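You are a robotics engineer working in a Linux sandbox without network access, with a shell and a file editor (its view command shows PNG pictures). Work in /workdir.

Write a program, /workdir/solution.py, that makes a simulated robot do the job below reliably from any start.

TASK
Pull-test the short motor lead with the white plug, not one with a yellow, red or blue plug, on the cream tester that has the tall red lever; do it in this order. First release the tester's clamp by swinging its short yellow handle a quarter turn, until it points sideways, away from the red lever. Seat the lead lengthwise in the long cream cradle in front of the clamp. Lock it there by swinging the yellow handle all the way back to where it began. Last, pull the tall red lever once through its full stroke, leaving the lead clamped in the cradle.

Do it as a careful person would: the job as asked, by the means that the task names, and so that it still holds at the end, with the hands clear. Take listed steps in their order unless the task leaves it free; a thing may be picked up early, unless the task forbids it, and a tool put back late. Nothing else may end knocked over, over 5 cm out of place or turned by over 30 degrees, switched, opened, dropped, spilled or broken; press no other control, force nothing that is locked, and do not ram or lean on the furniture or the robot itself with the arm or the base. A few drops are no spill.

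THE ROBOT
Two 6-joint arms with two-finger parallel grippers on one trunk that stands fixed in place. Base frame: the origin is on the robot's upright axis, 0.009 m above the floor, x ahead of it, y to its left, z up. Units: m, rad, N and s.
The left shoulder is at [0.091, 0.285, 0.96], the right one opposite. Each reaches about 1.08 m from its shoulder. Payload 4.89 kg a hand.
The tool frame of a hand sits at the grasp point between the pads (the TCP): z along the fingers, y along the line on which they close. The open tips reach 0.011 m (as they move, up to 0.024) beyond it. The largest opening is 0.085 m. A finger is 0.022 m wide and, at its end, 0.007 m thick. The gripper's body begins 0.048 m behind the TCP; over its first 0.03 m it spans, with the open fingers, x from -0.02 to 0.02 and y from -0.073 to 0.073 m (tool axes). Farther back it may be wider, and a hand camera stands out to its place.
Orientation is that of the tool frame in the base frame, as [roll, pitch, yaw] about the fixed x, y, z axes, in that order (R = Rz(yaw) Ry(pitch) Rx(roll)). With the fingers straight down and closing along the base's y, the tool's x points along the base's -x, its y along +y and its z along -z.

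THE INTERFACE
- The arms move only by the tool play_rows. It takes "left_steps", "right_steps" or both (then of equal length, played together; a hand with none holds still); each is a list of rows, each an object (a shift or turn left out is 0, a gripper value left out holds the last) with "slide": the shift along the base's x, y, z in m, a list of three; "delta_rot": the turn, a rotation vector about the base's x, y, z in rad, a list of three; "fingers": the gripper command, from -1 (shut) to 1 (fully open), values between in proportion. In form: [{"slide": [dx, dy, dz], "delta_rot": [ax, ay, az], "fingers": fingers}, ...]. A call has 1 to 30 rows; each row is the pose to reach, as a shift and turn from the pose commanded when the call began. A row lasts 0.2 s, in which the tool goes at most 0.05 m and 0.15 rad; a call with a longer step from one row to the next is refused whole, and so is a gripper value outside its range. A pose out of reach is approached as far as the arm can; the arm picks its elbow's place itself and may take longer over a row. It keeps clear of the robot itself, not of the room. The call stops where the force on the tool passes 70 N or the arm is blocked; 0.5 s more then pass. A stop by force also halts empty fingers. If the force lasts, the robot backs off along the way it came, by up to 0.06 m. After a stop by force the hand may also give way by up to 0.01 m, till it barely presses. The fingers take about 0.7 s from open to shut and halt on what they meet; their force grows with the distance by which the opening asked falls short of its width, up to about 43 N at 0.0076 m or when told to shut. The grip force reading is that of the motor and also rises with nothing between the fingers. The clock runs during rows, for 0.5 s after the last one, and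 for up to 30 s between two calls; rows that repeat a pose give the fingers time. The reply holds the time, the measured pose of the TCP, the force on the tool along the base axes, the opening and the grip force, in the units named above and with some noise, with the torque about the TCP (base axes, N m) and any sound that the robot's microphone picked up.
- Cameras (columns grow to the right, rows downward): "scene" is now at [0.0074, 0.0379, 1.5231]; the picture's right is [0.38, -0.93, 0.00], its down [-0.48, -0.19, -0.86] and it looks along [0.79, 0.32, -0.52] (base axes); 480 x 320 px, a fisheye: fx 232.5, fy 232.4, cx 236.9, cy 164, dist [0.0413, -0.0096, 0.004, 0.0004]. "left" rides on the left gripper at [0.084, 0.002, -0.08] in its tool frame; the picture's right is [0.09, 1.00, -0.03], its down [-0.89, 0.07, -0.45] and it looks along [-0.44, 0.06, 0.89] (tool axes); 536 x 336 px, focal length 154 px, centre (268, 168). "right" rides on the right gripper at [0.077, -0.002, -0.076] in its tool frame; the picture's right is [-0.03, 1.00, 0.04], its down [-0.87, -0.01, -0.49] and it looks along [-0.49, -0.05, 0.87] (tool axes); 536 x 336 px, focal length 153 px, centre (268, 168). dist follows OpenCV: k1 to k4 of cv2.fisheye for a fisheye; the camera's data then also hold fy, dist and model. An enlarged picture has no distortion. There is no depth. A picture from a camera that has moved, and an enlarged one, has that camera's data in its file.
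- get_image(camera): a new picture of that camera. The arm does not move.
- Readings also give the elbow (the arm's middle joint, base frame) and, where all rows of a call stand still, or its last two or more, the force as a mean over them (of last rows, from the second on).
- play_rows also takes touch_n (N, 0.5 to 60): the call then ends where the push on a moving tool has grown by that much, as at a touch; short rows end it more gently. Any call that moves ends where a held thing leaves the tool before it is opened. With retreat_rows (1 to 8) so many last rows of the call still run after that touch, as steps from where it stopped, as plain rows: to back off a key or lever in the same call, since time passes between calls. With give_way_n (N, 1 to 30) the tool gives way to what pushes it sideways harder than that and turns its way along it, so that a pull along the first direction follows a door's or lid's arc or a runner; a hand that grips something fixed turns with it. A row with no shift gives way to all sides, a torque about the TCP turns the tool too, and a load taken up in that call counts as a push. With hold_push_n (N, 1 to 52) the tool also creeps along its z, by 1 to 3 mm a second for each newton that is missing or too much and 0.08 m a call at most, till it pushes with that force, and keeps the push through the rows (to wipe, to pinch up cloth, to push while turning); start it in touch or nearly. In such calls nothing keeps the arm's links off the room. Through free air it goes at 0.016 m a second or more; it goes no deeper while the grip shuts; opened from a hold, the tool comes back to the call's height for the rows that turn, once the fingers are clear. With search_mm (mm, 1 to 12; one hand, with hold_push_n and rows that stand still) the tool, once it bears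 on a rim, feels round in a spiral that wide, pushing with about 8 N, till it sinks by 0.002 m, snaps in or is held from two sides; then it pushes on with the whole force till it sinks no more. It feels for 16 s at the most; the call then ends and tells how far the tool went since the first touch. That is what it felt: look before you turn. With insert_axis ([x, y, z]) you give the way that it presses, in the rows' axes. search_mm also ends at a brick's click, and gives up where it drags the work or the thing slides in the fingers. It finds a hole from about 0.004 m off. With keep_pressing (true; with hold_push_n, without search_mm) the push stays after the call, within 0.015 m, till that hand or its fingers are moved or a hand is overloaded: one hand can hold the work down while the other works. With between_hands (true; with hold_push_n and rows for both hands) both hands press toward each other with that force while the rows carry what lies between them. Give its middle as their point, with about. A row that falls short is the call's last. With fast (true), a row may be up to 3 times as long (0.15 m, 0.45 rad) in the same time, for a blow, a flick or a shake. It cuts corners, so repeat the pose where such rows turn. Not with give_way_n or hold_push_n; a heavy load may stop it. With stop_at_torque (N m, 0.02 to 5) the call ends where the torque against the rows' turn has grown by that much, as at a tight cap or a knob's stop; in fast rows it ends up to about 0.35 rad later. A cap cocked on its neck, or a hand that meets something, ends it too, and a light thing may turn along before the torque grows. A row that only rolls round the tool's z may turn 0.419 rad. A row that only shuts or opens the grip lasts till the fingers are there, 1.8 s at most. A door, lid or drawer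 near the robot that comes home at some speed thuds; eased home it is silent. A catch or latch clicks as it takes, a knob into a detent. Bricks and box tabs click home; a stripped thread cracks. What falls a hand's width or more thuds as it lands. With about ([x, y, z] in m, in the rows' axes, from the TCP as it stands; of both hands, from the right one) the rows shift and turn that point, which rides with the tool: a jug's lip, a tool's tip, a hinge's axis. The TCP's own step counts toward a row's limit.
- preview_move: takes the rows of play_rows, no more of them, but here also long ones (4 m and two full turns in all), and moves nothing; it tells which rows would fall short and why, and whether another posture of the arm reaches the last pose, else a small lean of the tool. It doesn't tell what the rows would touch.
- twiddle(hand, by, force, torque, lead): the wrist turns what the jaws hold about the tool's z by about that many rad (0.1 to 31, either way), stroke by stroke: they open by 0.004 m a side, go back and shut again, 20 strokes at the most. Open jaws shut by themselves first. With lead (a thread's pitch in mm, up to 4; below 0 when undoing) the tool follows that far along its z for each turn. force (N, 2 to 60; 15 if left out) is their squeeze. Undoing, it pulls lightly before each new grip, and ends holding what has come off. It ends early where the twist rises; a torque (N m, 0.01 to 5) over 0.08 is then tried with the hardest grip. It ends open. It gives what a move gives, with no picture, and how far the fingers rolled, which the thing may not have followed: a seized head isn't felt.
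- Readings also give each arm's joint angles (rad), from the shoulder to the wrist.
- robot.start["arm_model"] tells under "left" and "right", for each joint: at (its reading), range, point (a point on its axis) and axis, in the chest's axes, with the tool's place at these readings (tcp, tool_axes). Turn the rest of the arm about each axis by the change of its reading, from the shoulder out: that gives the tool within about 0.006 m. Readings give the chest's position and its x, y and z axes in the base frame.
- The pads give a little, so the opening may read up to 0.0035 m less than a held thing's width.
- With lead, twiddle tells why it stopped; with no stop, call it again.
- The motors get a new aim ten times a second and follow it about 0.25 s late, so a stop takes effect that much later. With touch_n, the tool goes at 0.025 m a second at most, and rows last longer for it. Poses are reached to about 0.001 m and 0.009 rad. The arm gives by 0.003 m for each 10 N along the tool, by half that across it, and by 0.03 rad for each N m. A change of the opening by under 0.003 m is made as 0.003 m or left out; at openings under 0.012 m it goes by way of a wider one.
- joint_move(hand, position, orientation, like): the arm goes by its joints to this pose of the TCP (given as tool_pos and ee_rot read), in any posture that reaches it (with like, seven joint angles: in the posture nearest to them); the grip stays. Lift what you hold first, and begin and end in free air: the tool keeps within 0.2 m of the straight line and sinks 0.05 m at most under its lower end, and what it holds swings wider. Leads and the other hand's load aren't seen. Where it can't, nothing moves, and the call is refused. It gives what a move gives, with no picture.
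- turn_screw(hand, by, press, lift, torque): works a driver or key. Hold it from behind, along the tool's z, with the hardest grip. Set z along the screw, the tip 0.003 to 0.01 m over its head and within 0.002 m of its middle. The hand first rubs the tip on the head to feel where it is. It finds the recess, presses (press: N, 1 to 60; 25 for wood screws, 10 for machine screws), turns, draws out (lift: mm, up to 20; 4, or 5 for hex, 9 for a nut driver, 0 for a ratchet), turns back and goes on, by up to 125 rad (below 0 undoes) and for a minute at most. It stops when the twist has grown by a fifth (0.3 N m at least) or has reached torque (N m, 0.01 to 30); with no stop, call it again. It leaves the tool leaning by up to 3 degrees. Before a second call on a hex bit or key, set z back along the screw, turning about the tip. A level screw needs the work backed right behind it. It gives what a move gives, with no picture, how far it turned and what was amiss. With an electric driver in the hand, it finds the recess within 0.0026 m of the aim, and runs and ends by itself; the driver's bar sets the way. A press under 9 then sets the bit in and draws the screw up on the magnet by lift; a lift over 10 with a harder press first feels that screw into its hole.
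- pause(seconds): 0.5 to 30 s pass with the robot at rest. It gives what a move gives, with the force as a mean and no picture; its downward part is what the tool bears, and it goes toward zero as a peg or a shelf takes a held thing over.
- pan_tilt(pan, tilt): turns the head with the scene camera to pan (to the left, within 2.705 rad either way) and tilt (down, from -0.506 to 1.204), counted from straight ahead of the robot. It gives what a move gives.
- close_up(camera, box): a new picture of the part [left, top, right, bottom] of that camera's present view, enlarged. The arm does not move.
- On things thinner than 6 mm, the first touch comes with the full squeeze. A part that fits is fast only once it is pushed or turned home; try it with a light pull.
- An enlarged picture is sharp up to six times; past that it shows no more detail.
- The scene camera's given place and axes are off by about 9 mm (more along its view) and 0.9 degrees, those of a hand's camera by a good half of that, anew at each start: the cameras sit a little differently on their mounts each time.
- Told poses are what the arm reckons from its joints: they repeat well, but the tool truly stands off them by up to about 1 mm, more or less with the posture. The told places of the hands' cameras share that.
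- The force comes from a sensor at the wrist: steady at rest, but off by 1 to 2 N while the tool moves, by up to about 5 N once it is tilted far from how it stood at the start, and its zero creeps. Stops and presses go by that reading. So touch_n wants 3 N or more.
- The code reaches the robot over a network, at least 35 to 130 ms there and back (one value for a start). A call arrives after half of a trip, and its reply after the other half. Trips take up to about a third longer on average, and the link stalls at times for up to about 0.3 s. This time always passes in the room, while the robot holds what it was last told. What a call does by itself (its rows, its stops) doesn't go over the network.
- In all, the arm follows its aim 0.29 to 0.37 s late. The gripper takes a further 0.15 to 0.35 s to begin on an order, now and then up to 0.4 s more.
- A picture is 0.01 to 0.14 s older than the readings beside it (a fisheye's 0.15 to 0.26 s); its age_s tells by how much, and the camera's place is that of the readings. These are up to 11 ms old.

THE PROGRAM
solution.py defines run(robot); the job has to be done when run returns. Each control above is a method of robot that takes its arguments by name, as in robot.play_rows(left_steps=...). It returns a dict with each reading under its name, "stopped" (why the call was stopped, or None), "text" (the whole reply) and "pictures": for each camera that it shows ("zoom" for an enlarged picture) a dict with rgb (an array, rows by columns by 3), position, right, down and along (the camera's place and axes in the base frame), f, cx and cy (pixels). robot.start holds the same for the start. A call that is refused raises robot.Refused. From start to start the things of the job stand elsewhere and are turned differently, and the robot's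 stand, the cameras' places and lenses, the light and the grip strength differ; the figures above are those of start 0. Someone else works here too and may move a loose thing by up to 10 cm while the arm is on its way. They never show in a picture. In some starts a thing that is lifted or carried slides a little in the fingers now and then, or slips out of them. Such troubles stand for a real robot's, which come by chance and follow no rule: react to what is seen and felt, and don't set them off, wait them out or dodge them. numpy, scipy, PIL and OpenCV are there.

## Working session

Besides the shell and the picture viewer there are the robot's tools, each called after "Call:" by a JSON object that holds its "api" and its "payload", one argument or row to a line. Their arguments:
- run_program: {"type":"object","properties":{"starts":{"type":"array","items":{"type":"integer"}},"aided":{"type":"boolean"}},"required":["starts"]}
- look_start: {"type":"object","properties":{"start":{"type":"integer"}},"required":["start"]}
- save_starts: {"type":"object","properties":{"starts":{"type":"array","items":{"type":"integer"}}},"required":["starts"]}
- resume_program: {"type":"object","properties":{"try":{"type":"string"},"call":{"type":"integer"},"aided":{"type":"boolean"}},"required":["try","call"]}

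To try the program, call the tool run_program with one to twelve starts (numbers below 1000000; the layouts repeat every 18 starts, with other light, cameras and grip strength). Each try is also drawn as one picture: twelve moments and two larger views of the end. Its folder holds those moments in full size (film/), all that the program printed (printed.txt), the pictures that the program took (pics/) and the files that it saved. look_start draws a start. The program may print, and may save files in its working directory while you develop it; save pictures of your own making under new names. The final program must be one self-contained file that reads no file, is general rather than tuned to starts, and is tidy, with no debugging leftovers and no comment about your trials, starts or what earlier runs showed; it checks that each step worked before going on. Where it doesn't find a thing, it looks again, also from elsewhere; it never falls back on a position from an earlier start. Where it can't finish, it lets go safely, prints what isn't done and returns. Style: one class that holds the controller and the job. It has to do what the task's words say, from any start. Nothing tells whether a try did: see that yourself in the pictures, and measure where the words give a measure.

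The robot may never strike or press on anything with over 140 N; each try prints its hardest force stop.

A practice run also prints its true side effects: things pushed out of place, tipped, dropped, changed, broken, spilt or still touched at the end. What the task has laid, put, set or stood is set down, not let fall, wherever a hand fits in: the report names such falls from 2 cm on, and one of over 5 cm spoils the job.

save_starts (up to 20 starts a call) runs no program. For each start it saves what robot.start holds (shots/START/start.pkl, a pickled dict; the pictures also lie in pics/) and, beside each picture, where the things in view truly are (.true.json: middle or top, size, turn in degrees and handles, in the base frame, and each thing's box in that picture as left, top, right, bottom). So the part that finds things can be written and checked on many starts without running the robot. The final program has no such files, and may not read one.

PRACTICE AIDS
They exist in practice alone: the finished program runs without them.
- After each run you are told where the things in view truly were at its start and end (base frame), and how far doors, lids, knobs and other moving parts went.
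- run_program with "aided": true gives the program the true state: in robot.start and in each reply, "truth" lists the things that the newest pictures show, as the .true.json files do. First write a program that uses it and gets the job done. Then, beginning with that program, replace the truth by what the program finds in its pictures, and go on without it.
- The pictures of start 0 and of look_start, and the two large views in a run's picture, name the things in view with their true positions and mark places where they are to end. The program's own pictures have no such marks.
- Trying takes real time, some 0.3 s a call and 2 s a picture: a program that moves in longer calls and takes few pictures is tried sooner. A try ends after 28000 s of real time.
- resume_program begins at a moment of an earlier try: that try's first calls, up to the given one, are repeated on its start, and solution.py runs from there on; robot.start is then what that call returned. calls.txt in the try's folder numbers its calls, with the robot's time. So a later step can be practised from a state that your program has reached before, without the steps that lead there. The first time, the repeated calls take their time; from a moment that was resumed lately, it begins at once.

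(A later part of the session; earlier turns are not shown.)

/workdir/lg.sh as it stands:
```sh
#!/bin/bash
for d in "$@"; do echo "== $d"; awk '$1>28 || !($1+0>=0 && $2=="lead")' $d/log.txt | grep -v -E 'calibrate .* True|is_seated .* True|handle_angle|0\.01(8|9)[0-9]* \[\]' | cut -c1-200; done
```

Call:
{"api": "run_program", "payload": {
  "starts": [2,4,5,6,9,0],
  "aided": true
}}

```text
start 2: the program ran to its end; ended at 255 s after 152 calls; force stops 2, the hardest at 96 N; side effects: none; picture: runs/014_start2/film.png
truly, at the start (base frame, m): pull tester clamp middle [0.699, -0.088, 0.879], turned to 90.0 degrees (shut 0.0, open 90.0); finished motor lead middle [0.571, 0.191, 0.792], turned -84.0 degrees; pull tester cradle top [0.564, -0.088, 0.848], turned -90.0 degrees; pull tester lever middle [0.634, 0.017, 0.959], turned to -0.0 degrees (shut 0.0, open 60.0); pull tester zero button middle [0.456, -0.205, 0.835], slid to -0.0 (shut 0.0, open 0.004); finished motor lead middle [0.569, 0.154, 0.792], turned -86.0 degrees; pull tester power switch middle [0.456, -0.11, 0.842], turned to 0.0 degrees (shut 0.0, open 90.0); finished motor lead middle [0.572, 0.108, 0.792], turned -86.0 degrees; crimped lead tray middle [0.571, 0.177, 0.79], turned -88.0 degrees; finished motor lead middle [0.57, 0.243, 0.792], turned -86.0 degrees; pull tester jaw middle [0.625, -0.088, 0.855], turned to 92.0 degrees (shut 0.0, open 94.0); flux cleaner jug middle [0.782, 0.286, 0.919], turned -115.0 degrees; sleeved lead tray middle [0.372, 0.18, 0.79], turned -95.0 degrees; crimped motor lead middle [0.369, 0.157, 0.792], turned -95.0 degrees; crimped motor lead middle [0.379, 0.247, 0.792], turned -96.0 degrees; crimped motor lead middle [0.367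, 0.111, 0.792], turned -93.0 degrees
truly, at the end (base frame, m): pull tester clamp middle [0.664, -0.123, 0.879], turned to 0.0 degrees (shut 0.0, open 90.0); finished motor lead middle [0.473, 0.245, 0.786], turned 166.0 degrees; pull tester cradle top [0.564, -0.088, 0.848], turned -90.0 degrees; pull tester lever middle [0.634, 0.017, 0.959], turned to -0.0 degrees (shut 0.0, open 60.0); finished motor lead middle [0.57, 0.243, 0.792], turned -86.0 degrees; finished motor lead middle [0.57, 0.154, 0.792], turned -86.0 degrees; sleeved lead tray middle [0.371, 0.18, 0.79], turned -95.0 degrees; crimped motor lead middle [0.378, 0.247, 0.792], turned -96.0 degrees; crimped motor lead middle [0.368, 0.157, 0.792], turned -95.0 degrees; crimped lead tray middle [0.571, 0.177, 0.79], turned -88.0 degrees; finished motor lead middle [0.572, 0.108, 0.792], turned -86.0 degrees; crimped motor lead middle [0.366, 0.111, 0.792], turned -93.0 degrees; flux cleaner jug middle [0.782, 0.286, 0.919], turned -115.0 degrees; pull tester power switch middle [0.456, -0.11, 0.842], turned to 0.0 degrees (shut 0.0, open 90.0); pull tester jaw middle [0.637, -0.088, 0.867], turned to 0.0 degrees (shut 0.0, open 94.0); sleeve heater heat dial middle [0.456, 0.525, 0.842], turned to 0.0 degrees (shut 0.0, open 100.0)
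truly, parts that move: pull tester clamp turns from 0 (shut) to 90 (open) degrees: 90 at the start, -0 to 90 on the way, 0 at the end; pull tester lever turns from 0 (shut) to 60 (open) degrees: -0 at the start, -0 to -0 on the way, -0 at the end; pull tester zero button slides from 0 (shut) to 4 (open) mm: -0 at the start, -0 to -0 on the way, -0 at the end; pull tester power switch turns from 0 (shut) to 90 (open) degrees: 0 at the start, 0 to 0 on the way, 0 at the end; pull tester jaw turns from 0 (shut) to 94 (open) degrees: 92 at the start, -0 to 92 on the way, 0 at the end; sleeve heater heat dial turns from 0 (shut) to 100 (open) degrees: 0 at the start, 0 to 0 on the way, 0 at the end; sleeve heater nozzle slides from 0 (shut) to 80 (open) mm: 0 at the start, 0 to 0 on the way, 0 at the end
Stopped: the lead could not be seated. Not done: seat the lead with the white plug; lock the clamp; pull the lever; check that the lead is still clamped.

start 4: the program ran to its end; ended at 357 s after 187 calls; force stops 0; side effects: none; picture: runs/014_start4/film.png
truly, at the start (base frame, m): pull tester clamp middle [0.729, -0.127, 0.869], turned to 90.0 degrees (shut 0.0, open 90.0); finished motor lead middle [0.648, 0.268, 0.782], turned -93.0 degrees; pull tester cradle top [0.595, -0.114, 0.838], turned -95.0 degrees; pull tester lever middle [0.673, -0.016, 0.949], turned to -0.0 degrees (shut 0.0, open 60.0); pull tester zero button middle [0.477, -0.222, 0.825], slid to -0.0 (shut 0.0, open 0.004); pull tester jaw middle [0.656, -0.12, 0.846], turned to 92.0 degrees (shut 0.0, open 94.0); pull tester power switch middle [0.485, -0.127, 0.832], turned to 0.0 degrees (shut 0.0, open 90.0); finished motor lead middle [0.635, 0.167, 0.782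], turned -98.0 degrees; finished motor lead middle [0.642, 0.213, 0.782], turned -98.0 degrees; crimped motor lead middle [0.42, 0.195, 0.782], turned -89.0 degrees; crimped motor lead middle [0.419, 0.241, 0.782], turned -91.0 degrees; sleeved lead tray middle [0.42, 0.264, 0.78], turned -91.0 degrees; crimped lead tray middle [0.648, 0.235, 0.78], turned -100.0 degrees
truly, at the end (base frame, m): pull tester clamp middle [0.729, -0.128, 0.869], turned to 87.4 degrees (shut 0.0, open 90.0); finished motor lead middle [0.591, -0.116, 0.843], turned 88.0 degrees; pull tester cradle top [0.595, -0.114, 0.838], turned -95.0 degrees; pull tester lever middle [0.673, -0.016, 0.949], turned to -0.0 degrees (shut 0.0, open 60.0); pull tester power switch middle [0.485, -0.127, 0.832], turned to 0.0 degrees (shut 0.0, open 90.0); pull tester jaw middle [0.656, -0.12, 0.846], turned to 89.3 degrees (shut 0.0, open 94.0); pull tester zero button middle [0.477, -0.222, 0.825], slid to -0.0 (shut 0.0, open 0.004); sleeve heater fan middle [0.685, 0.64, 1.069], turned to 0.0 degrees (shut 0.0, open 360.0); shaft tube middle [0.819, 0.008, 0.824], turned 55.0 degrees; finished motor lead middle [0.635, 0.167, 0.782], turned -98.0 degrees; sleeve heater nozzle middle [0.713, 0.638, 1.023], slid to 0.0 (shut 0.0, open 0.08)
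truly, parts that move: pull tester clamp turns from 0 (shut) to 90 (open) degrees: 90 at the start, -0 to 90 on the way, 87.4 at the end; pull tester lever turns from 0 (shut) to 60 (open) degrees: -0 at the start, -0 to -0 on the way, -0 at the end; pull tester zero button slides from 0 (shut) to 4 (open) mm: -0 at the start, -0 to -0 on the way, -0 at the end; pull tester jaw turns from 0 (shut) to 94 (open) degrees: 92 at the start, -0 to 92 on the way, 89.3 at the end; pull tester power switch turns from 0 (shut) to 90 (open) degrees: 0 at the start, 0 to 0 on the way, 0 at the end; sleeve heater heat dial turns from 0 (shut) to 100 (open) degrees: 0 at the start, 0 to 0 on the way, 0 at the end; sleeve heater fan turns from 0 (shut) to 360 (open) degrees: 0 at the start, 0 to 0 on the way, 0 at the end; sleeve heater nozzle slides from 0 (shut) to 80 (open) mm: 0 at the start, 0 to 0 on the way, 0 at the end
Done: the lead with the white plug is pull-tested and stays clamped in the cradle.

start 5: the program ran to its end; ended at 206 s after 121 calls; force stops 0; side effects: none; picture: runs/014_start5/film.png
truly, at the start (base frame, m): pull tester clamp middle [0.784, 0.115, 0.885], turned to 90.0 degrees (shut 0.0, open 90.0); finished motor lead middle [0.776, 0.471, 0.798], turned -78.0 degrees; pull tester cradle top [0.649, 0.113, 0.854], turned -89.0 degrees; pull tester lever middle [0.717, 0.219, 0.965], turned to -0.0 degrees (shut 0.0, open 60.0); crimped motor lead middle [0.585, 0.423, 0.798], turned -93.0 degrees; crimped motor lead middle [0.585, 0.377, 0.798], turned -90.0 degrees; sleeved lead tray middle [0.586, 0.446, 0.796], turned -93.0 degrees; crimped motor lead middle [0.591, 0.513, 0.798], turned -93.0 degrees; finished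 motor lead middle [0.786, 0.424, 0.798], turned -83.0 degrees; finished motor lead middle [0.791, 0.377, 0.798], turned -84.0 degrees; finished motor lead middle [0.783, 0.513, 0.798], turned -84.0 degrees; crimped lead tray middle [0.787, 0.447, 0.796], turned -86.0 degrees; pull tester zero button middle [0.543, -0.006, 0.841], slid to -0.0 (shut 0.0, open 0.004); sleeve heater heat dial middle [0.53, 0.723, 0.848], turned to 0.0 degrees (shut 0.0, open 100.0); pull tester power switch middle [0.541, 0.089, 0.848], turned to 0.0 degrees (shut 0.0, open 90.0); pull tester jaw middle [0.71, 0.114, 0.862], turned to 92.0 degrees (shut 0.0, open 94.0)
truly, at the end (base frame, m): pull tester clamp middle [0.784, 0.115, 0.885], turned to 89.3 degrees (shut 0.0, open 90.0); finished motor lead middle [0.649, 0.112, 0.859], turned -89.0 degrees; pull tester cradle top [0.649, 0.113, 0.854], turned -89.0 degrees; pull tester lever middle [0.717, 0.219, 0.965], turned to -0.0 degrees (shut 0.0, open 60.0); pull tester power switch middle [0.541, 0.089, 0.848], turned to 0.0 degrees (shut 0.0, open 90.0); pull tester jaw middle [0.71, 0.114, 0.862], turned to 91.3 degrees (shut 0.0, open 94.0); pull tester zero button middle [0.543, -0.006, 0.841], slid to -0.0 (shut 0.0, open 0.004); crimped motor lead middle [0.585, 0.377, 0.798], turned -90.0 degrees; shim tube middle [0.906, 0.016, 0.84], turned -140.0 degrees
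truly, parts that move: pull tester clamp turns from 0 (shut) to 90 (open) degrees: 90 at the start, -0 to 90 on the way, 89.3 at the end; pull tester lever turns from 0 (shut) to 60 (open) degrees: -0 at the start, -0 to -0 on the way, -0 at the end; pull tester zero button slides from 0 (shut) to 4 (open) mm: -0 at the start, -0 to -0 on the way, -0 at the end; sleeve heater heat dial turns from 0 (shut) to 100 (open) degrees: 0 at the start, 0 to 0 on the way, 0 at the end; pull tester power switch turns from 0 (shut) to 90 (open) degrees: 0 at the start, 0 to 0 on the way, 0 at the end; pull tester jaw turns from 0 (shut) to 94 (open) degrees: 92 at the start, -0 to 92 on the way, 91.3 at the end; sleeve heater nozzle slides from 0 (shut) to 80 (open) mm: 0 at the start, 0 to 0 on the way, 0 at the end; sleeve heater power switch turns from 0 (shut) to 90 (open) degrees: 0 at the start, 0 to 0 on the way, 0 at the end
Done: the lead with the white plug is pull-tested and stays clamped in the cradle.

start 6: the program ran to its end; ended at 234 s after 131 calls; force stops 0; side effects: none; picture: runs/014_start6/film.png
truly, at the start (base frame, m): pull tester clamp middle [0.687, -0.145, 0.87], turned to 90.0 degrees (shut 0.0, open 90.0); finished motor lead middle [0.584, 0.19, 0.784], turned -96.0 degrees; pull tester cradle top [0.552, -0.136, 0.839], turned -94.0 degrees; pull tester lever middle [0.628, -0.036, 0.95], turned to -0.0 degrees (shut 0.0, open 60.0); finished motor lead middle [0.567, 0.144, 0.784], turned -93.0 degrees; finished motor lead middle [0.564, 0.097, 0.784], turned -94.0 degrees; crimped lead tray middle [0.571, 0.166, 0.781], turned -96.0 degrees; finished motor lead middle [0.579, 0.232, 0.784], turned -94.0 degrees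; pull tester zero button middle [0.437, -0.246, 0.827], slid to -0.0 (shut 0.0, open 0.004); pull tester jaw middle [0.613, -0.14, 0.847], turned to 92.0 degrees (shut 0.0, open 94.0); shaft tube middle [0.768, 0.212, 0.825], turned -4.0 degrees; sleeved lead tray middle [0.365, 0.187, 0.781], turned -89.0 degrees; crimped motor lead middle [0.368, 0.118, 0.784], turned -86.0 degrees; crimped motor lead middle [0.365, 0.164, 0.784], turned -89.0 degrees; pull tester power switch middle [0.443, -0.152, 0.833], turned to 0.0 degrees (shut 0.0, open 90.0); crimped motor lead middle [0.365, 0.254, 0.784], turned -89.0 degrees
truly, at the end (base frame, m): pull tester clamp middle [0.65, -0.178, 0.87], turned to -0.0 degrees (shut 0.0, open 90.0); finished motor lead middle [0.453, -0.082, 0.827], turned -63.0 degrees; pull tester cradle top [0.552, -0.136, 0.839], turned -94.0 degrees; pull tester lever middle [0.628, -0.036, 0.95], turned to -0.0 degrees (shut 0.0, open 60.0); finished motor lead middle [0.579, 0.232, 0.784], turned -94.0 degrees; shaft tube middle [0.768, 0.212, 0.825], turned -4.0 degrees; crimped lead tray middle [0.571, 0.166, 0.781], turned -96.0 degrees; finished motor lead middle [0.567, 0.144, 0.784], turned -93.0 degrees; finished motor lead middle [0.564, 0.097, 0.784], turned -94.0 degrees; sleeve heater heat dial middle [0.484, 0.482, 0.833], turned to 0.0 degrees (shut 0.0, open 100.0); sleeve heater fan middle [0.624, 0.621, 1.07], turned to 0.0 degrees (shut 0.0, open 360.0); sleeved lead tray middle [0.365, 0.187, 0.781], turned -89.0 degrees; sleeve heater nozzle middle [0.652, 0.619, 1.024], slid to 0.0 (shut 0.0, open 0.08); crimped motor lead middle [0.365, 0.254, 0.784], turned -89.0 degrees; crimped motor lead middle [0.365, 0.164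, 0.784], turned -89.0 degrees; crimped motor lead middle [0.368, 0.118, 0.784], turned -86.0 degrees
truly, parts that move: pull tester clamp turns from 0 (shut) to 90 (open) degrees: 90 at the start, -0 to 90 on the way, -0 at the end; pull tester lever turns from 0 (shut) to 60 (open) degrees: -0 at the start, -0 to -0 on the way, -0 at the end; pull tester zero button slides from 0 (shut) to 4 (open) mm: -0 at the start, -0 to -0 on the way, -0 at the end; pull tester jaw turns from 0 (shut) to 94 (open) degrees: 92 at the start, -0 to 92 on the way, 0 at the end; pull tester power switch turns from 0 (shut) to 90 (open) degrees: 0 at the start, 0 to 0 on the way, 0 at the end; sleeve heater heat dial turns from 0 (shut) to 100 (open) degrees: 0 at the start, 0 to 0 on the way, 0 at the end; sleeve heater fan turns from 0 (shut) to 360 (open) degrees: 0 at the start, 0 to 0 on the way, 0 at the end; sleeve heater nozzle slides from 0 (shut) to 80 (open) mm: 0 at the start, 0 to 0 on the way, 0 at the end
Stopped: no lead with a white plug is in sight. Not done: seat the lead with the white plug; lock the clamp; pull the lever; check that the lead is still clamped.

start 9: the program ran to its end; ended at 204 s after 114 calls; force stops 0; side effects: none; picture: runs/014_start9/film.png
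truly, at the start (base frame, m): pull tester clamp middle [0.799, 0.142, 0.868], turned to 90.0 degrees (shut 0.0, open 90.0); finished motor lead middle [0.724, 0.488, 0.782], turned -81.0 degrees; pull tester cradle top [0.665, 0.129, 0.837], turned -84.0 degrees; pull tester lever middle [0.723, 0.24, 0.948], turned to -0.0 degrees (shut 0.0, open 60.0); pull tester zero button middle [0.569, 0.001, 0.825], slid to -0.0 (shut 0.0, open 0.004); pull tester power switch middle [0.559, 0.096, 0.831], turned to 0.0 degrees (shut 0.0, open 90.0); crimped motor lead middle [0.498, 0.367, 0.782], turned -87.0 degrees; pull tester jaw middle [0.725, 0.135, 0.845], turned to 92.0 degrees (shut 0.0, open 94.0); crimped motor lead middle [0.496, 0.413, 0.782], turned -89.0 degrees; sleeved lead tray middle [0.496, 0.436, 0.779], turned -89.0 degrees; crimped motor lead middle [0.496, 0.503, 0.782], turned -90.0 degrees; finished motor lead middle [0.724, 0.389, 0.782], turned -85.0 degrees; finished motor lead middle [0.72, 0.436, 0.782], turned -84.0 degrees; lid middle [0.895, 0.307, 0.916], turned -9.0 degrees
truly, at the end (base frame, m): pull tester clamp middle [0.799, 0.142, 0.868], turned to 89.1 degrees (shut 0.0, open 90.0); finished motor lead middle [0.667, 0.129, 0.843], turned -84.0 degrees; pull tester cradle top [0.665, 0.129, 0.837], turned -84.0 degrees; pull tester lever middle [0.723, 0.24, 0.948], turned to -0.0 degrees (shut 0.0, open 60.0); pull tester power switch middle [0.559, 0.096, 0.831], turned to 0.0 degrees (shut 0.0, open 90.0); pull tester jaw middle [0.725, 0.135, 0.845], turned to 91.0 degrees (shut 0.0, open 94.0); pull tester zero button middle [0.569, 0.001, 0.825], slid to -0.0 (shut 0.0, open 0.004); lid middle [0.895, 0.307, 0.916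], turned -9.0 degrees; crimped motor lead middle [0.498, 0.367, 0.782], turned -87.0 degrees; finished motor lead middle [0.724, 0.389, 0.782], turned -85.0 degrees; smoothie bottle middle [0.895, 0.307, 0.846], turned -9.0 degrees
truly, parts that move: pull tester clamp turns from 0 (shut) to 90 (open) degrees: 90 at the start, -0 to 90 on the way, 89.1 at the end; pull tester lever turns from 0 (shut) to 60 (open) degrees: -0 at the start, -0 to -0 on the way, -0 at the end; pull tester zero button slides from 0 (shut) to 4 (open) mm: -0 at the start, -0 to -0 on the way, -0 at the end; pull tester power switch turns from 0 (shut) to 90 (open) degrees: 0 at the start, 0 to 0 on the way, 0 at the end; pull tester jaw turns from 0 (shut) to 94 (open) degrees: 92 at the start, -0 to 92 on the way, 91 at the end; sleeve heater heat dial turns from 0 (shut) to 100 (open) degrees: 0 at the start, 0 to 0 on the way, 0 at the end; sleeve heater power switch turns from 0 (shut) to 90 (open) degrees: 0 at the start, 0 to 0 on the way, 0 at the end
Done: the lead with the white plug is pull-tested and stays clamped in the cradle.

start 0: the program ran to its end; ended at 217 s after 122 calls; force stops 0; side effects: none; picture: runs/014_start0/film.png
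truly, at the start (base frame, m): pull tester clamp middle [0.756, 0.063, 0.867], turned to 90.0 degrees (shut 0.0, open 90.0); finished motor lead middle [0.671, 0.433, 0.78], turned -95.0 degrees; pull tester cradle top [0.621, 0.068, 0.836], turned -92.0 degrees; pull tester lever middle [0.695, 0.171, 0.947], turned to -0.0 degrees (shut 0.0, open 60.0); pull tester zero button middle [0.508, -0.044, 0.823], slid to -0.0 (shut 0.0, open 0.004); pull tester power switch middle [0.512, 0.051, 0.83], turned to 0.0 degrees (shut 0.0, open 90.0); pull tester jaw middle [0.682, 0.066, 0.843], turned to 92.0 degrees (shut 0.0, open 94.0); finished motor lead middle [0.676, 0.385, 0.78], turned -91.0 degrees; finished motor lead middle [0.674, 0.338, 0.78], turned -92.0 degrees; sleeved lead tray middle [0.474, 0.413, 0.778], turned -94.0 degrees; crimped motor lead middle [0.472, 0.39, 0.78], turned -95.0 degrees; finished motor lead middle [0.685, 0.473, 0.78], turned -92.0 degrees; crimped lead tray middle [0.679, 0.408, 0.778], turned -94.0 degrees; crimped motor lead middle [0.47, 0.344, 0.78], turned -92.0 degrees; crimped motor lead middle [0.481, 0.48, 0.78], turned -95.0 degrees; shim tube middle [0.795, 0.304, 0.822], turned 100.0 degrees
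truly, at the end (base frame, m): pull tester clamp middle [0.756, 0.062, 0.867], turned to 89.1 degrees (shut 0.0, open 90.0); finished motor lead middle [0.621, 0.067, 0.841], turned -93.0 degrees; pull tester cradle top [0.621, 0.068, 0.836], turned -92.0 degrees; pull tester lever middle [0.695, 0.171, 0.947], turned to -0.0 degrees (shut 0.0, open 60.0); pull tester power switch middle [0.512, 0.051, 0.83], turned to 0.0 degrees (shut 0.0, open 90.0); pull tester jaw middle [0.682, 0.066, 0.843], turned to 91.0 degrees (shut 0.0, open 94.0); pull tester zero button middle [0.508, -0.044, 0.823], slid to -0.0 (shut 0.0, open 0.004); shim tube middle [0.795, 0.304, 0.822], turned 100.0 degrees; finished motor lead middle [0.674, 0.338, 0.78], turned -92.0 degrees; crimped motor lead middle [0.47, 0.344, 0.78], turned -92.0 degrees
truly, parts that move: pull tester clamp turns from 0 (shut) to 90 (open) degrees: 90 at the start, -0 to 90 on the way, 89.1 at the end; pull tester lever turns from 0 (shut) to 60 (open) degrees: -0 at the start, -0 to -0 on the way, -0 at the end; pull tester zero button slides from 0 (shut) to 4 (open) mm: -0 at the start, -0 to -0 on the way, -0 at the end; pull tester power switch turns from 0 (shut) to 90 (open) degrees: 0 at the start, 0 to 0 on the way, 0 at the end; pull tester jaw turns from 0 (shut) to 94 (open) degrees: 92 at the start, -0 to 92 on the way, 91 at the end; sleeve heater heat dial turns from 0 (shut) to 100 (open) degrees: 0 at the start, 0 to 0 on the way, 0 at the end; sleeve heater fan turns from 0 (shut) to 360 (open) degrees: 0 at the start, 0 to 0 on the way, 0 at the end; sleeve heater power switch turns from 0 (shut) to 90 (open) degrees: 0 at the start, 0 to 0 on the way, 0 at the end
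Done: the lead with the white plug is pull-tested and stays clamped in the cradle.
```

```bash
cd /workdir && ./lg.sh runs/014_* | grep -v -E "lead in hand|feel left True.*at \[-4[3-7]" | cut -c1-150 | sed 's/  */ /g'
```

```text
== runs/014_start0
 70.9 inspect_lead left #10 [ 33.7 366.4 -61.2 0. -0. -3.3] true [ 35.2 366.5 -59.8 0. 0. -2.6] tilt 0
 77.4 feel left True short [-0.4 0.2 -5.4] at [-10.8 368.7 -36.3]
 87.0 STAGED DROP at [-99.8 353.3 56.6]
 87.0 lead lies [-59.3 328.5 -49.8 0. 0. 27.4]
 91.1 lead lies [-59.3 328.5 -49.8 0. 0. 27.4]
 106.8 inspect_lead left #16 [-60.5 328.2 -51. 0. 0.3 26.4] true [-59.3 328.5 -49.8 0. 0. 27.4] tilt 0
 113.6 feel left True short [-0.9 0. -4.9] at [-99.9 308.2 -26.3]
 125.5 STAGED DROP at [-100.3 160.8 56.5]
 125.5 lead lies [-42.9 199. -63.8 0. 0. -17.6]
 129.6 lead lies [-42.9 199. -63.8 0. 0. -17.6]
 144.6 inspect_lead left #23 [-44. 198.7 -66.1 0. -0.8 -18.1] true [-42.9 199. -63.8 0. 0. -17.6] tilt 0
 151.2 feel left True short [-0. 0.1 -6.8] at [-86.8 212.6 -40.4]
 164.0 slip left #28 0.5 mm 5.2 deg
 166.0 slip left #29 0.0 mm 4.8 deg
 171.4 lead lies [ 0.6 -1.3 1.2 0. 0. -0.6]
 180.4 inspect_lead left #32 [-0.5 -1.2 0.4 -0. 0.8 -1. ] true [ 0.6 -1.3 1.2 0. 0. -0.6] tilt 0
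== runs/014_start2
 71.9 inspect_lead left #10 [ 8.4 279.5 -62.2 0. -0.5 5.6] true [ 7.3 279.5 -61.6 0. 0. 5.9] tilt 0
 78.4 feel left True short [-0.2 0.5 -5.9] at [-36.3 274.7 -37.3]
 87.8 STAGED DROP at [-100.3 244.8 56. ]
 87.8 lead lies [ -54.7 256.6 -56.6 0. 172. -169.1]
 91.7 lead lies [ -54.7 256.6 -56.6 0. 172. -169.1]
 101.0 inspect_lead left #16 [-56.6 255.7 -47.5 0. -7.6 11.3] true [ -54.7 256.6 -56.6 0. 0. -169.1] tilt 172
 109.9 ! left [-0.3 0.1 0.4] 0.0 ['stops so far: 1, the hardest at 70 N', 'stopped in row 1 (left hand): the force on the tool passed its limit a
 109.9 lead lies [ -57.7 279.6 -56.6 0. 172. -155.1]
 111.2 held_lead left #16 w 0.0 None
 111.2 pick_up left FAILED
 111.2 ! left [-0.3 0.1 0.1] 0.026 ['stops so far: 1, the hardest at 70 N']
 111.2 lead lies [ -57.6 283.6 -56.6 0. 172. -158.1]
 113.3 ! left [-0.3 0.2 -0.2] 0.026 ['stops so far: 1, the hardest at 70 N']
 115.2 ! left [ 0.1 0. -0.1] 0.026 ['stops so far: 1, the hardest at 70 N']
 118.6 ! left [-0.4 0.3 0.1] 0.0851 ['stops so far: 1, the hardest at 70 N']
 120.8 ! left [-0.2 -0.1 -0.1] 0.0851 ['stops so far: 1, the hardest at 70 N']
 122.1 ! left [ 0.2 -0.2 0.5] 0.038 ['stops so far: 1, the hardest at 70 N']
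 124.6 ! left [-0.3 0.5 0.5] 0.0384 ['stops so far: 1, the hardest at 70 N']
 127.8 ! left [-0.1 0.2 0.3] 0.038 ['stops so far: 1, the hardest at 70 N']
 130.5 inspect_lead left #20 [-58.5 282.9 -48.6 0. -7.6 21.8] true [ -57.6 283.6 -56.6 0. 0. -159.1] tilt 172
 130.5 ! left [-0.4 0. 0.7] 0.026 ['stops so far: 1, the hardest at 70 N']
 133.4 ! left [-0.5 -0.1 0.2] 0.026 ['stops so far: 1, the hardest at 70 N']
 134.7 ! left [-0.1 0.2 0.7] 0.026 ['stops so far: 1, the hardest at 70 N']
 137.5 ! left [-0.1 0. 0. ] 0.026 ['stops so far: 1, the hardest at 70 N']
 139.4 ! left [-0.1 0.3 0.1] 0.0 ['stops so far: 2, the hardest at 96 N', 'stopped in row 4 (left hand): the force on the tool passed its limit a
 139.4 lead lies [ -90.6 333.6 -67.6 0. 176. -104.1]
 141.2 held_lead left #20 w 0.0 None
 141.2 pick_up left FAILED
 141.2 ! left [0. 0. 0.1] 0.026 ['stops so far: 2, the hardest at 96 N']
 143.4 ! left [ 0.2 0.5 -0.4] 0.026 ['stops so far: 2, the hardest at 96 N']
 145.3 ! left [-0.2 0.2 0.1] 0.026 ['stops so far: 2, the hardest at 96 N']
 148.8 ! left [-0.6 -0.5 0.2] 0.038 ['stops so far: 2, the hardest at 96 N']
 151.7 ! left [0.1 0.1 0.7] 0.038 ['stops so far: 2, the hardest at 96 N']
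 155.0 ! left [-0.2 0.3 0.5] 0.038 ['stops so far: 2, the hardest at 96 N']
 157.8 inspect_lead left #23 [-90.3 333. -63.6 0. -0.5 76.3] true [ -90.6 333.6 -67.6 0. 0. -104.1] tilt 176
 157.8 ! left [0. 0.1 0.5] 0.026 ['stops so far: 2, the hardest at 96 N']
 160.2 ! left [-0.2 0.2 0.4] 0.026 ['stops so far: 2, the hardest at 96 N']
 161.6 ! left [ 0.2 -0.2 1.6] 0.026 ['stops so far: 2, the hardest at 96 N']
 163.2 feel left True short [ -0.2 -0.1 -16.9] at [-100.8 289.3 -27.6]
 163.2 pick_up left FAILED
 163.2 ! left [-0.5 0.1 1.1] 0.026 ['stops so far: 2, the hardest at 96 N']
 164.8 ! left [-0.2 -0.1 -0.7] 0.026 ['stops so far: 2, the hardest at 96 N']
 166.7 ! left [-0.3 -0.4 -0.2] 0.038 ['stops so far: 2, the hardest at 96 N']
 169.1 ! left [0.1 0.7 0.6] 0.038 ['stops so far: 2, the hardest at 96 N']
 171.9 inspect_lead left #26 [-90.3 331.7 -61.9 0. 0.2 75.9] true [ -90.6 333.6 -67.6 0. 0. -104.1] tilt 176
 171.9 ! left [-0.3 0.1 0.7] 0.026 ['stops so far: 2, the hardest at 96 N']
 174.6 ! left [-0.2 0.1 0.6] 0.026 ['stops so far: 2, the hardest at 96 N']
 176.1 ! left [0. 0. 1.4] 0.026 ['stops so far: 2, the hardest at 96 N']
 177.8 feel left True short [ 0.7 -0.5 -14.7] at [-101.9 288.5 -27.5]
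 177.8 pick_up left FAILED
 177.8 ! left [-0.2 0.1 1.1] 0.026 ['stops so far: 2, the hardest at 96 N']
 179.4 ! left [ 0.1 -0.1 0.2] 0.026 ['stops so far: 2, the hardest at 96 N']
 181.3 ! left [-0.4 -0.3 0.5] 0.038 ['stops so far: 2, the hardest at 96 N']
 183.7 ! left [-0.2 0.2 0.9] 0.038 ['stops so far: 2, the hardest at 96 N']
 186.5 inspect_lead left #29 [-90.3 333.2 -64.4 -0. -0.6 76. ] true [ -90.6 333.6 -67.6 0. 0. -104.1] tilt 176
 186.5 ! left [-0.4 -0.1 0.7] 0.026 ['stops so far: 2, the hardest at 96 N']
 189.2 ! left [-0.2 0.2 0.4] 0.026 ['stops so far: 2, the hardest at 96 N']
 190.6 ! left [-0.2 0.2 1.1] 0.026 ['stops so far: 2, the hardest at 96 N']
 192.0 feel left True short [ 0.4 0.2 -17.7] at [-101.6 289.3 -27.7]
 192.0 pick_up left FAILED
 192.0 ! left [-0.3 0. 0.6] 0.026 ['stops so far: 2, the hardest at 96 N']
 193.6 ! left [-0.2 -0.1 0. ] 0.026 ['stops so far: 2, the hardest at 96 N']
 195.5 ! left [-0.5 -0.2 -0.1] 0.0375 ['stops so far: 2, the hardest at 96 N']
 197.9 ! left [-0.1 0.2 0.9] 0.038 ['stops so far: 2, the hardest at 96 N']
 200.7 inspect_lead left #32 [-90.5 332.7 -63.3 0. -0.2 75.9] true [ -90.6 333.6 -67.6 0. 0. -104.1] tilt 176
 200.7 ! left [-0.4 0. 1.1] 0.026 ['stops so far: 2, the hardest at 96 N']
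 203.4 ! left [-0.4 0. 0.9] 0.026 ['stops so far: 2, the hardest at 96 N']
 204.7 ! left [ 0. -0.1 0.8] 0.026 ['stops so far: 2, the hardest at 96 N']
 206.3 feel left True short [ -0.6 0. -16.5] at [-100.8 288.9 -27.6]
 206.3 pick_up left FAILED
 206.3 ! left [-0.3 0.2 0.7] 0.026 ['stops so far: 2, the hardest at 96 N']
 207.8 ! left [-0.1 0.2 -0.1] 0.026 ['stops so far: 2, the hardest at 96 N']
 209.8 ! left [-0.4 0. 0.1] 0.038 ['stops so far: 2, the hardest at 96 N']
 212.2 ! left [-0.4 0.5 0.6] 0.038 ['stops so far: 2, the hardest at 96 N']
 214.9 inspect_lead left #35 [-90.5 333.1 -64. 0. -0.7 77. ] true [ -90.6 333.6 -67.6 0. 0. -104.1] tilt 176
 214.9 ! left [-0.4 0.1 0.8] 0.026 ['stops so far: 2, the hardest at 96 N']
 217.6 ! left [-0.2 0. 1. ] 0.026 ['stops so far: 2, the hardest at 96 N']
 218.9 ! left [-0.2 0. 1.8] 0.026 ['stops so far: 2, the hardest at 96 N']
 220.5 feel left True short [ 0.3 -0.1 -17.7] at [-100.9 289.3 -27.4]
 220.5 pick_up left FAILED
 220.5 ! left [-0.3 0. 1.1] 0.026 ['stops so far: 2, the hardest at 96 N']
 222.0 ! left [-0.4 0.1 0. ] 0.026 ['stops so far: 2, the hardest at 96 N']
 224.0 ! left [-0.1 -0.1 0.2] 0.038 ['stops so far: 2, the hardest at 96 N']
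 226.4 ! left [-0.2 0.1 1.1] 0.038 ['stops so far: 2, the hardest at 96 N']
 229.1 inspect_lead left #38 [-90.6 333.1 -64. 0. -0.6 77. ] true [ -90.6 333.6 -67.6 0. 0. -104.1] tilt 176
 229.1 ! left [-0.3 0.2 1.3] 0.026 ['stops so far: 2, the hardest at 96 N']
 231.8 ! left [-0.4 -0.1 1.1] 0.026 ['stops so far: 2, the hardest at 96 N']
 233.1 ! left [-0.2 -0.2 1.9] 0.026 ['stops so far: 2, the hardest at 96 N']
 234.7 feel left True short [ 0.2 0. -17.5] at [-100.9 289.2 -27.6]
 234.7 pick_up left FAILED
 234.7 ! left [-0.4 -0.1 1. ] 0.026 ['stops so far: 2, the hardest at 96 N']
 236.2 ! left [-0.3 -0.1 -0.2] 0.026 ['stops so far: 2, the hardest at 96 N']
 238.1 ! left [-0.5 -0.3 0.2] 0.038 ['stops so far: 2, the hardest at 96 N']
 240.5 ! left [-0.4 0.5 1. ] 0.038 ['stops so far: 2, the hardest at 96 N']
 243.2 inspect_lead left #41 [-90.2 333.7 -64.8 0. -0.8 77.1] true [ -90.6 333.6 -67.6 0. 0. -104.1] tilt 176
 243.2 ! left [-0.7 -0.2 0.8] 0.026 ['stops so far: 2, the hardest at 96 N']
 245.8 ! left [0.1 0.2 0.9] 0.026 ['stops so far: 2, the hardest at 96 N']
 247.1 ! left [-0.4 -0.3 2. ] 0.026 ['stops so far: 2, the hardest at 96 N']
 248.5 feel left True short [ 0.5 0.4 -18.5] at [-100.8 289.3 -27.5]
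 248.5 pick_up left FAILED
 248.5 ! left [-0.6 0. 1.4] 0.026 ['stops so far: 2, the hardest at 96 N']
 250.0 ! left [-0.4 0.2 -0.1] 0.026 ['stops so far: 2, the hardest at 96 N']
 252.0 ! left [-0.3 0.1 -0.1] 0.026 ['stops so far: 2, the hardest at 96 N']
== runs/014_start4
 70.2 inspect_lead left #10 [ 19.5 385.8 -60.5 -0. 0. 2. ] true [ 19.9 385.3 -62. 0. 0. 1.9] tilt 0
 76.6 feel left True short [-0. -0.2 -3.2] at [-25.5 384.4 -37.8]
 89.8 STAGED DROP at [-99.8 129.8 56.8]
 89.8 lead lies [ -53. 101.9 -23. 0. 176. -146.1]
 93.8 lead lies [ -53. 101.9 -23. 0. 176. -146.1]
 108.6 inspect_lead left #17 [-53.6 102.3 -18.2 -0. -0.3 33.3] true [ -53. 101.9 -23. 0. 0. -146.1] tilt 176
 114.9 feel left True short [ 0. 0.4 -2.3] at [-91.2 77.2 3.3]
 129.7 STAGED DROP at [-45.4 -0.4 41.8]
 129.7 lead lies [ 3.1 -1.6 -2. 0. 169. -177.1]
 133.7 lead lies [ 3.1 -1.6 -2. 0. 169. -177.1]
 142.3 inspect_lead left #26 [ 3.1 -0.4 1.8 0. -0.8 1. ] true [ 3.1 -1.6 -2. 0. 0. -177.1] tilt 169
 186.7 lead lies [ 3.5 -3.3 -1.1 0. 174. -176.9]
 209.7 lead lies [ 0.5 -3.5 -1.1 0. 174. -176.9]
 238.1 lead lies [ -2.6 -2.8 -1.1 0. 174. -176.9]
 248.1 is_seated right False [-2.7 -2.2 2. 0. 1. 3.8] true [ -2.6 -2.8 -0.1 0. 0. -176.9] tilt 174
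 250.3 is_seated right False [-2.5 -2.1 2. -0. 0.7 3.8] true [ -2.6 -2.8 -0.1 0. 0. -176.9] tilt 174
 252.4 is_seated right False [-3. -2.1 2.9 0. 0.9 3.8] true [ -2.6 -2.8 -0.1 0. 0. -176.9] tilt 174
 266.5 lead lies [ -3.6 -2.9 -1.1 0. 169. -176.9]
 309.5 inspect_lead left #46 [-3.2 -1.2 3.7 -0. -0.5 1.1] true [ -3.6 -2.9 -1.1 0. 0. -176.9] tilt 169
 338.3 lead lies [ -3.6 -2.9 -1.1 0. 174. -176.9]
== runs/014_start5
 70.6 inspect_lead left #10 [133. 355.9 -61.9 0. -0.9 11. ] true [131.9 356.8 -62.4 0. 0. 11.1] tilt 0
 77.2 feel left True short [ 0. -0.4 -4.8] at [ 88.7 347.8 -38.4]
 85.4 STAGED DROP at [-14.8 346.6 56.5]
 85.4 lead lies [ 22.7 340.5 -49.4 0. 12. -1.9]
 89.3 lead lies [ 22.7 340.5 -49.4 0. 12. -1.9]
 105.1 inspect_lead left #16 [ 23.5 339.6 -46.3 -0. -9.8 -1.4] true [ 22.7 340.5 -49.4 0. 0. -1.9] tilt 12
 118.0 slip left #18 0.6 mm -10.5 deg
 120.1 slip left #19 1.0 mm -10.1 deg
 122.5 slip left #20 -3.2 mm -11.5 deg
 124.3 STAGED DROP at [-100.2 188.5 56.3]
 124.3 lead lies [-51.8 187.7 -66.4 0. 0. -13.9]
 128.1 lead lies [-51.8 187.7 -66.4 0. 0. -13.9]
 136.8 inspect_lead left #23 [-51.4 186.6 -65.7 0. -0.9 -12.9] true [-51.8 187.7 -66.4 0. 0. -13.9] tilt 0
 143.0 feel left True short [-0.1 -0.2 -7.1] at [-95.2 196.9 -39.9]
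 162.2 lead lies [-0.7 -0.2 -1.4 0. 0. 0.1]
 170.6 inspect_lead left #32 [-0.7 -0.7 0.6 0. -0.4 -0.8] true [-0.7 -0.2 -1.4 0. 0. 0.1] tilt 0
== runs/014_start6
 69.6 inspect_lead left #10 [ 8.9 327.8 -60.6 0. 0.4 -2. ] true [ 9.6 327.6 -61.3 0. 0. -2.1] tilt 0
 76.1 feel left True short [-0.1 0.1 -2.5] at [-36. 329.2 -38.2]
 86.5 STAGED DROP at [-100.3 266.6 56.4]
 86.5 lead lies [-99.9 257.9 -11.3 0. 90. 152.9]
 90.5 lead lies [-139.2 305.3 -49.3 0. 18. 147.9]
 113.6 inspect_lead left #17 [-139.3 305.3 -47.1 0. -12. 144.9] true [-139.2 305.3 -49.3 0. 0. 147.9] tilt 18
 122.8 lead lies [-139.2 305.3 -49.3 0. 19. 145.9]
 125.2 lead lies [-138.2 305.4 37.7 0. 19. 145.9]
 127.4 slip left #19 -1.6 mm -12.9 deg
 128.9 slip left #20 -1.5 mm -12.6 deg
 128.9 lead lies [-58.4 238.7 36.7 0. 19. 0.9]
 134.6 slip left #21 -1.5 mm -13.2 deg
 134.6 lead lies [-56.4 33.4 36.7 0. 19. 0.9]
 138.1 STAGED DROP at [-100.7 34.2 56.2]
 138.1 lead lies [-102.5 47.2 -18.3 0. 90. 30.9]
 142.1 lead lies [-102.5 47.2 -18.3 0. 90. 30.9]
 156.3 inspect_lead left #23 None true [-102.5 47.2 -18.3 0. 0. 30.9] tilt 90 rough [-108.2 45.6 -12.2 0. 0. 122.7]
== runs/014_start9
 71.1 inspect_lead left #10 [ 94.9 352.1 -61.1 -0. -0.3 3.7] true [ 95.2 352. -60.9 0. 0. 3.3] tilt 0
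 77.7 feel left True short [ 0.2 0.3 -4.7] at [ 49.7 349. -37.2]
 86.0 STAGED DROP at [-31.6 349.7 56.7]
 86.0 lead lies [ 12.8 352.1 -51.9 0. 13. -1.7]
 89.9 lead lies [ 12.8 352.1 -51.9 0. 13. -1.7]
 99.2 inspect_lead left #15 [ 13.2 352.4 -51.7 -0. -10.9 -2.8] true [ 12.8 352.1 -51.9 0. 0. -1.7] tilt 13
 113.0 slip left #17 -1.7 mm -12.8 deg
 115.2 slip left #18 -2.7 mm -8.8 deg
 116.8 STAGED DROP at [-99.4 336.6 56.6]
 116.8 ! left [-0.4 0.6 0.2] 0.0244 ['heard: thud']
 116.8 lead lies [-56.2 334.9 -48.9 0. 12. -2.7]
 120.5 lead lies [-56.2 334.9 -48.9 0. 12. -2.7]
 129.9 inspect_lead left #21 [-56.8 334.9 -46.7 -0. -9.1 -2.1] true [-56.2 334.9 -48.9 0. 0. -2.7] tilt 12
 143.8 slip left #23 -1.4 mm -10.2 deg
 145.4 slip left #24 -1.3 mm -10.1 deg
 147.8 slip left #25 -0.6 mm -9.9 deg
 151.6 slip left #26 -0.9 mm -10.3 deg
 153.5 slip left #27 -1.3 mm -10.2 deg
 158.5 feel left True short [ -0.1 -0.1 -13.5] at [-41.1 0.1 31.3]
 158.5 lead lies [3. 0.4 0.1 0. 0. 0.3]
 167.4 inspect_lead left #30 [ 2.6 0.8 -1. 0. -0.5 -0.1] true [3. 0.4 0.1 0. 0. 0.3] tilt 0
```

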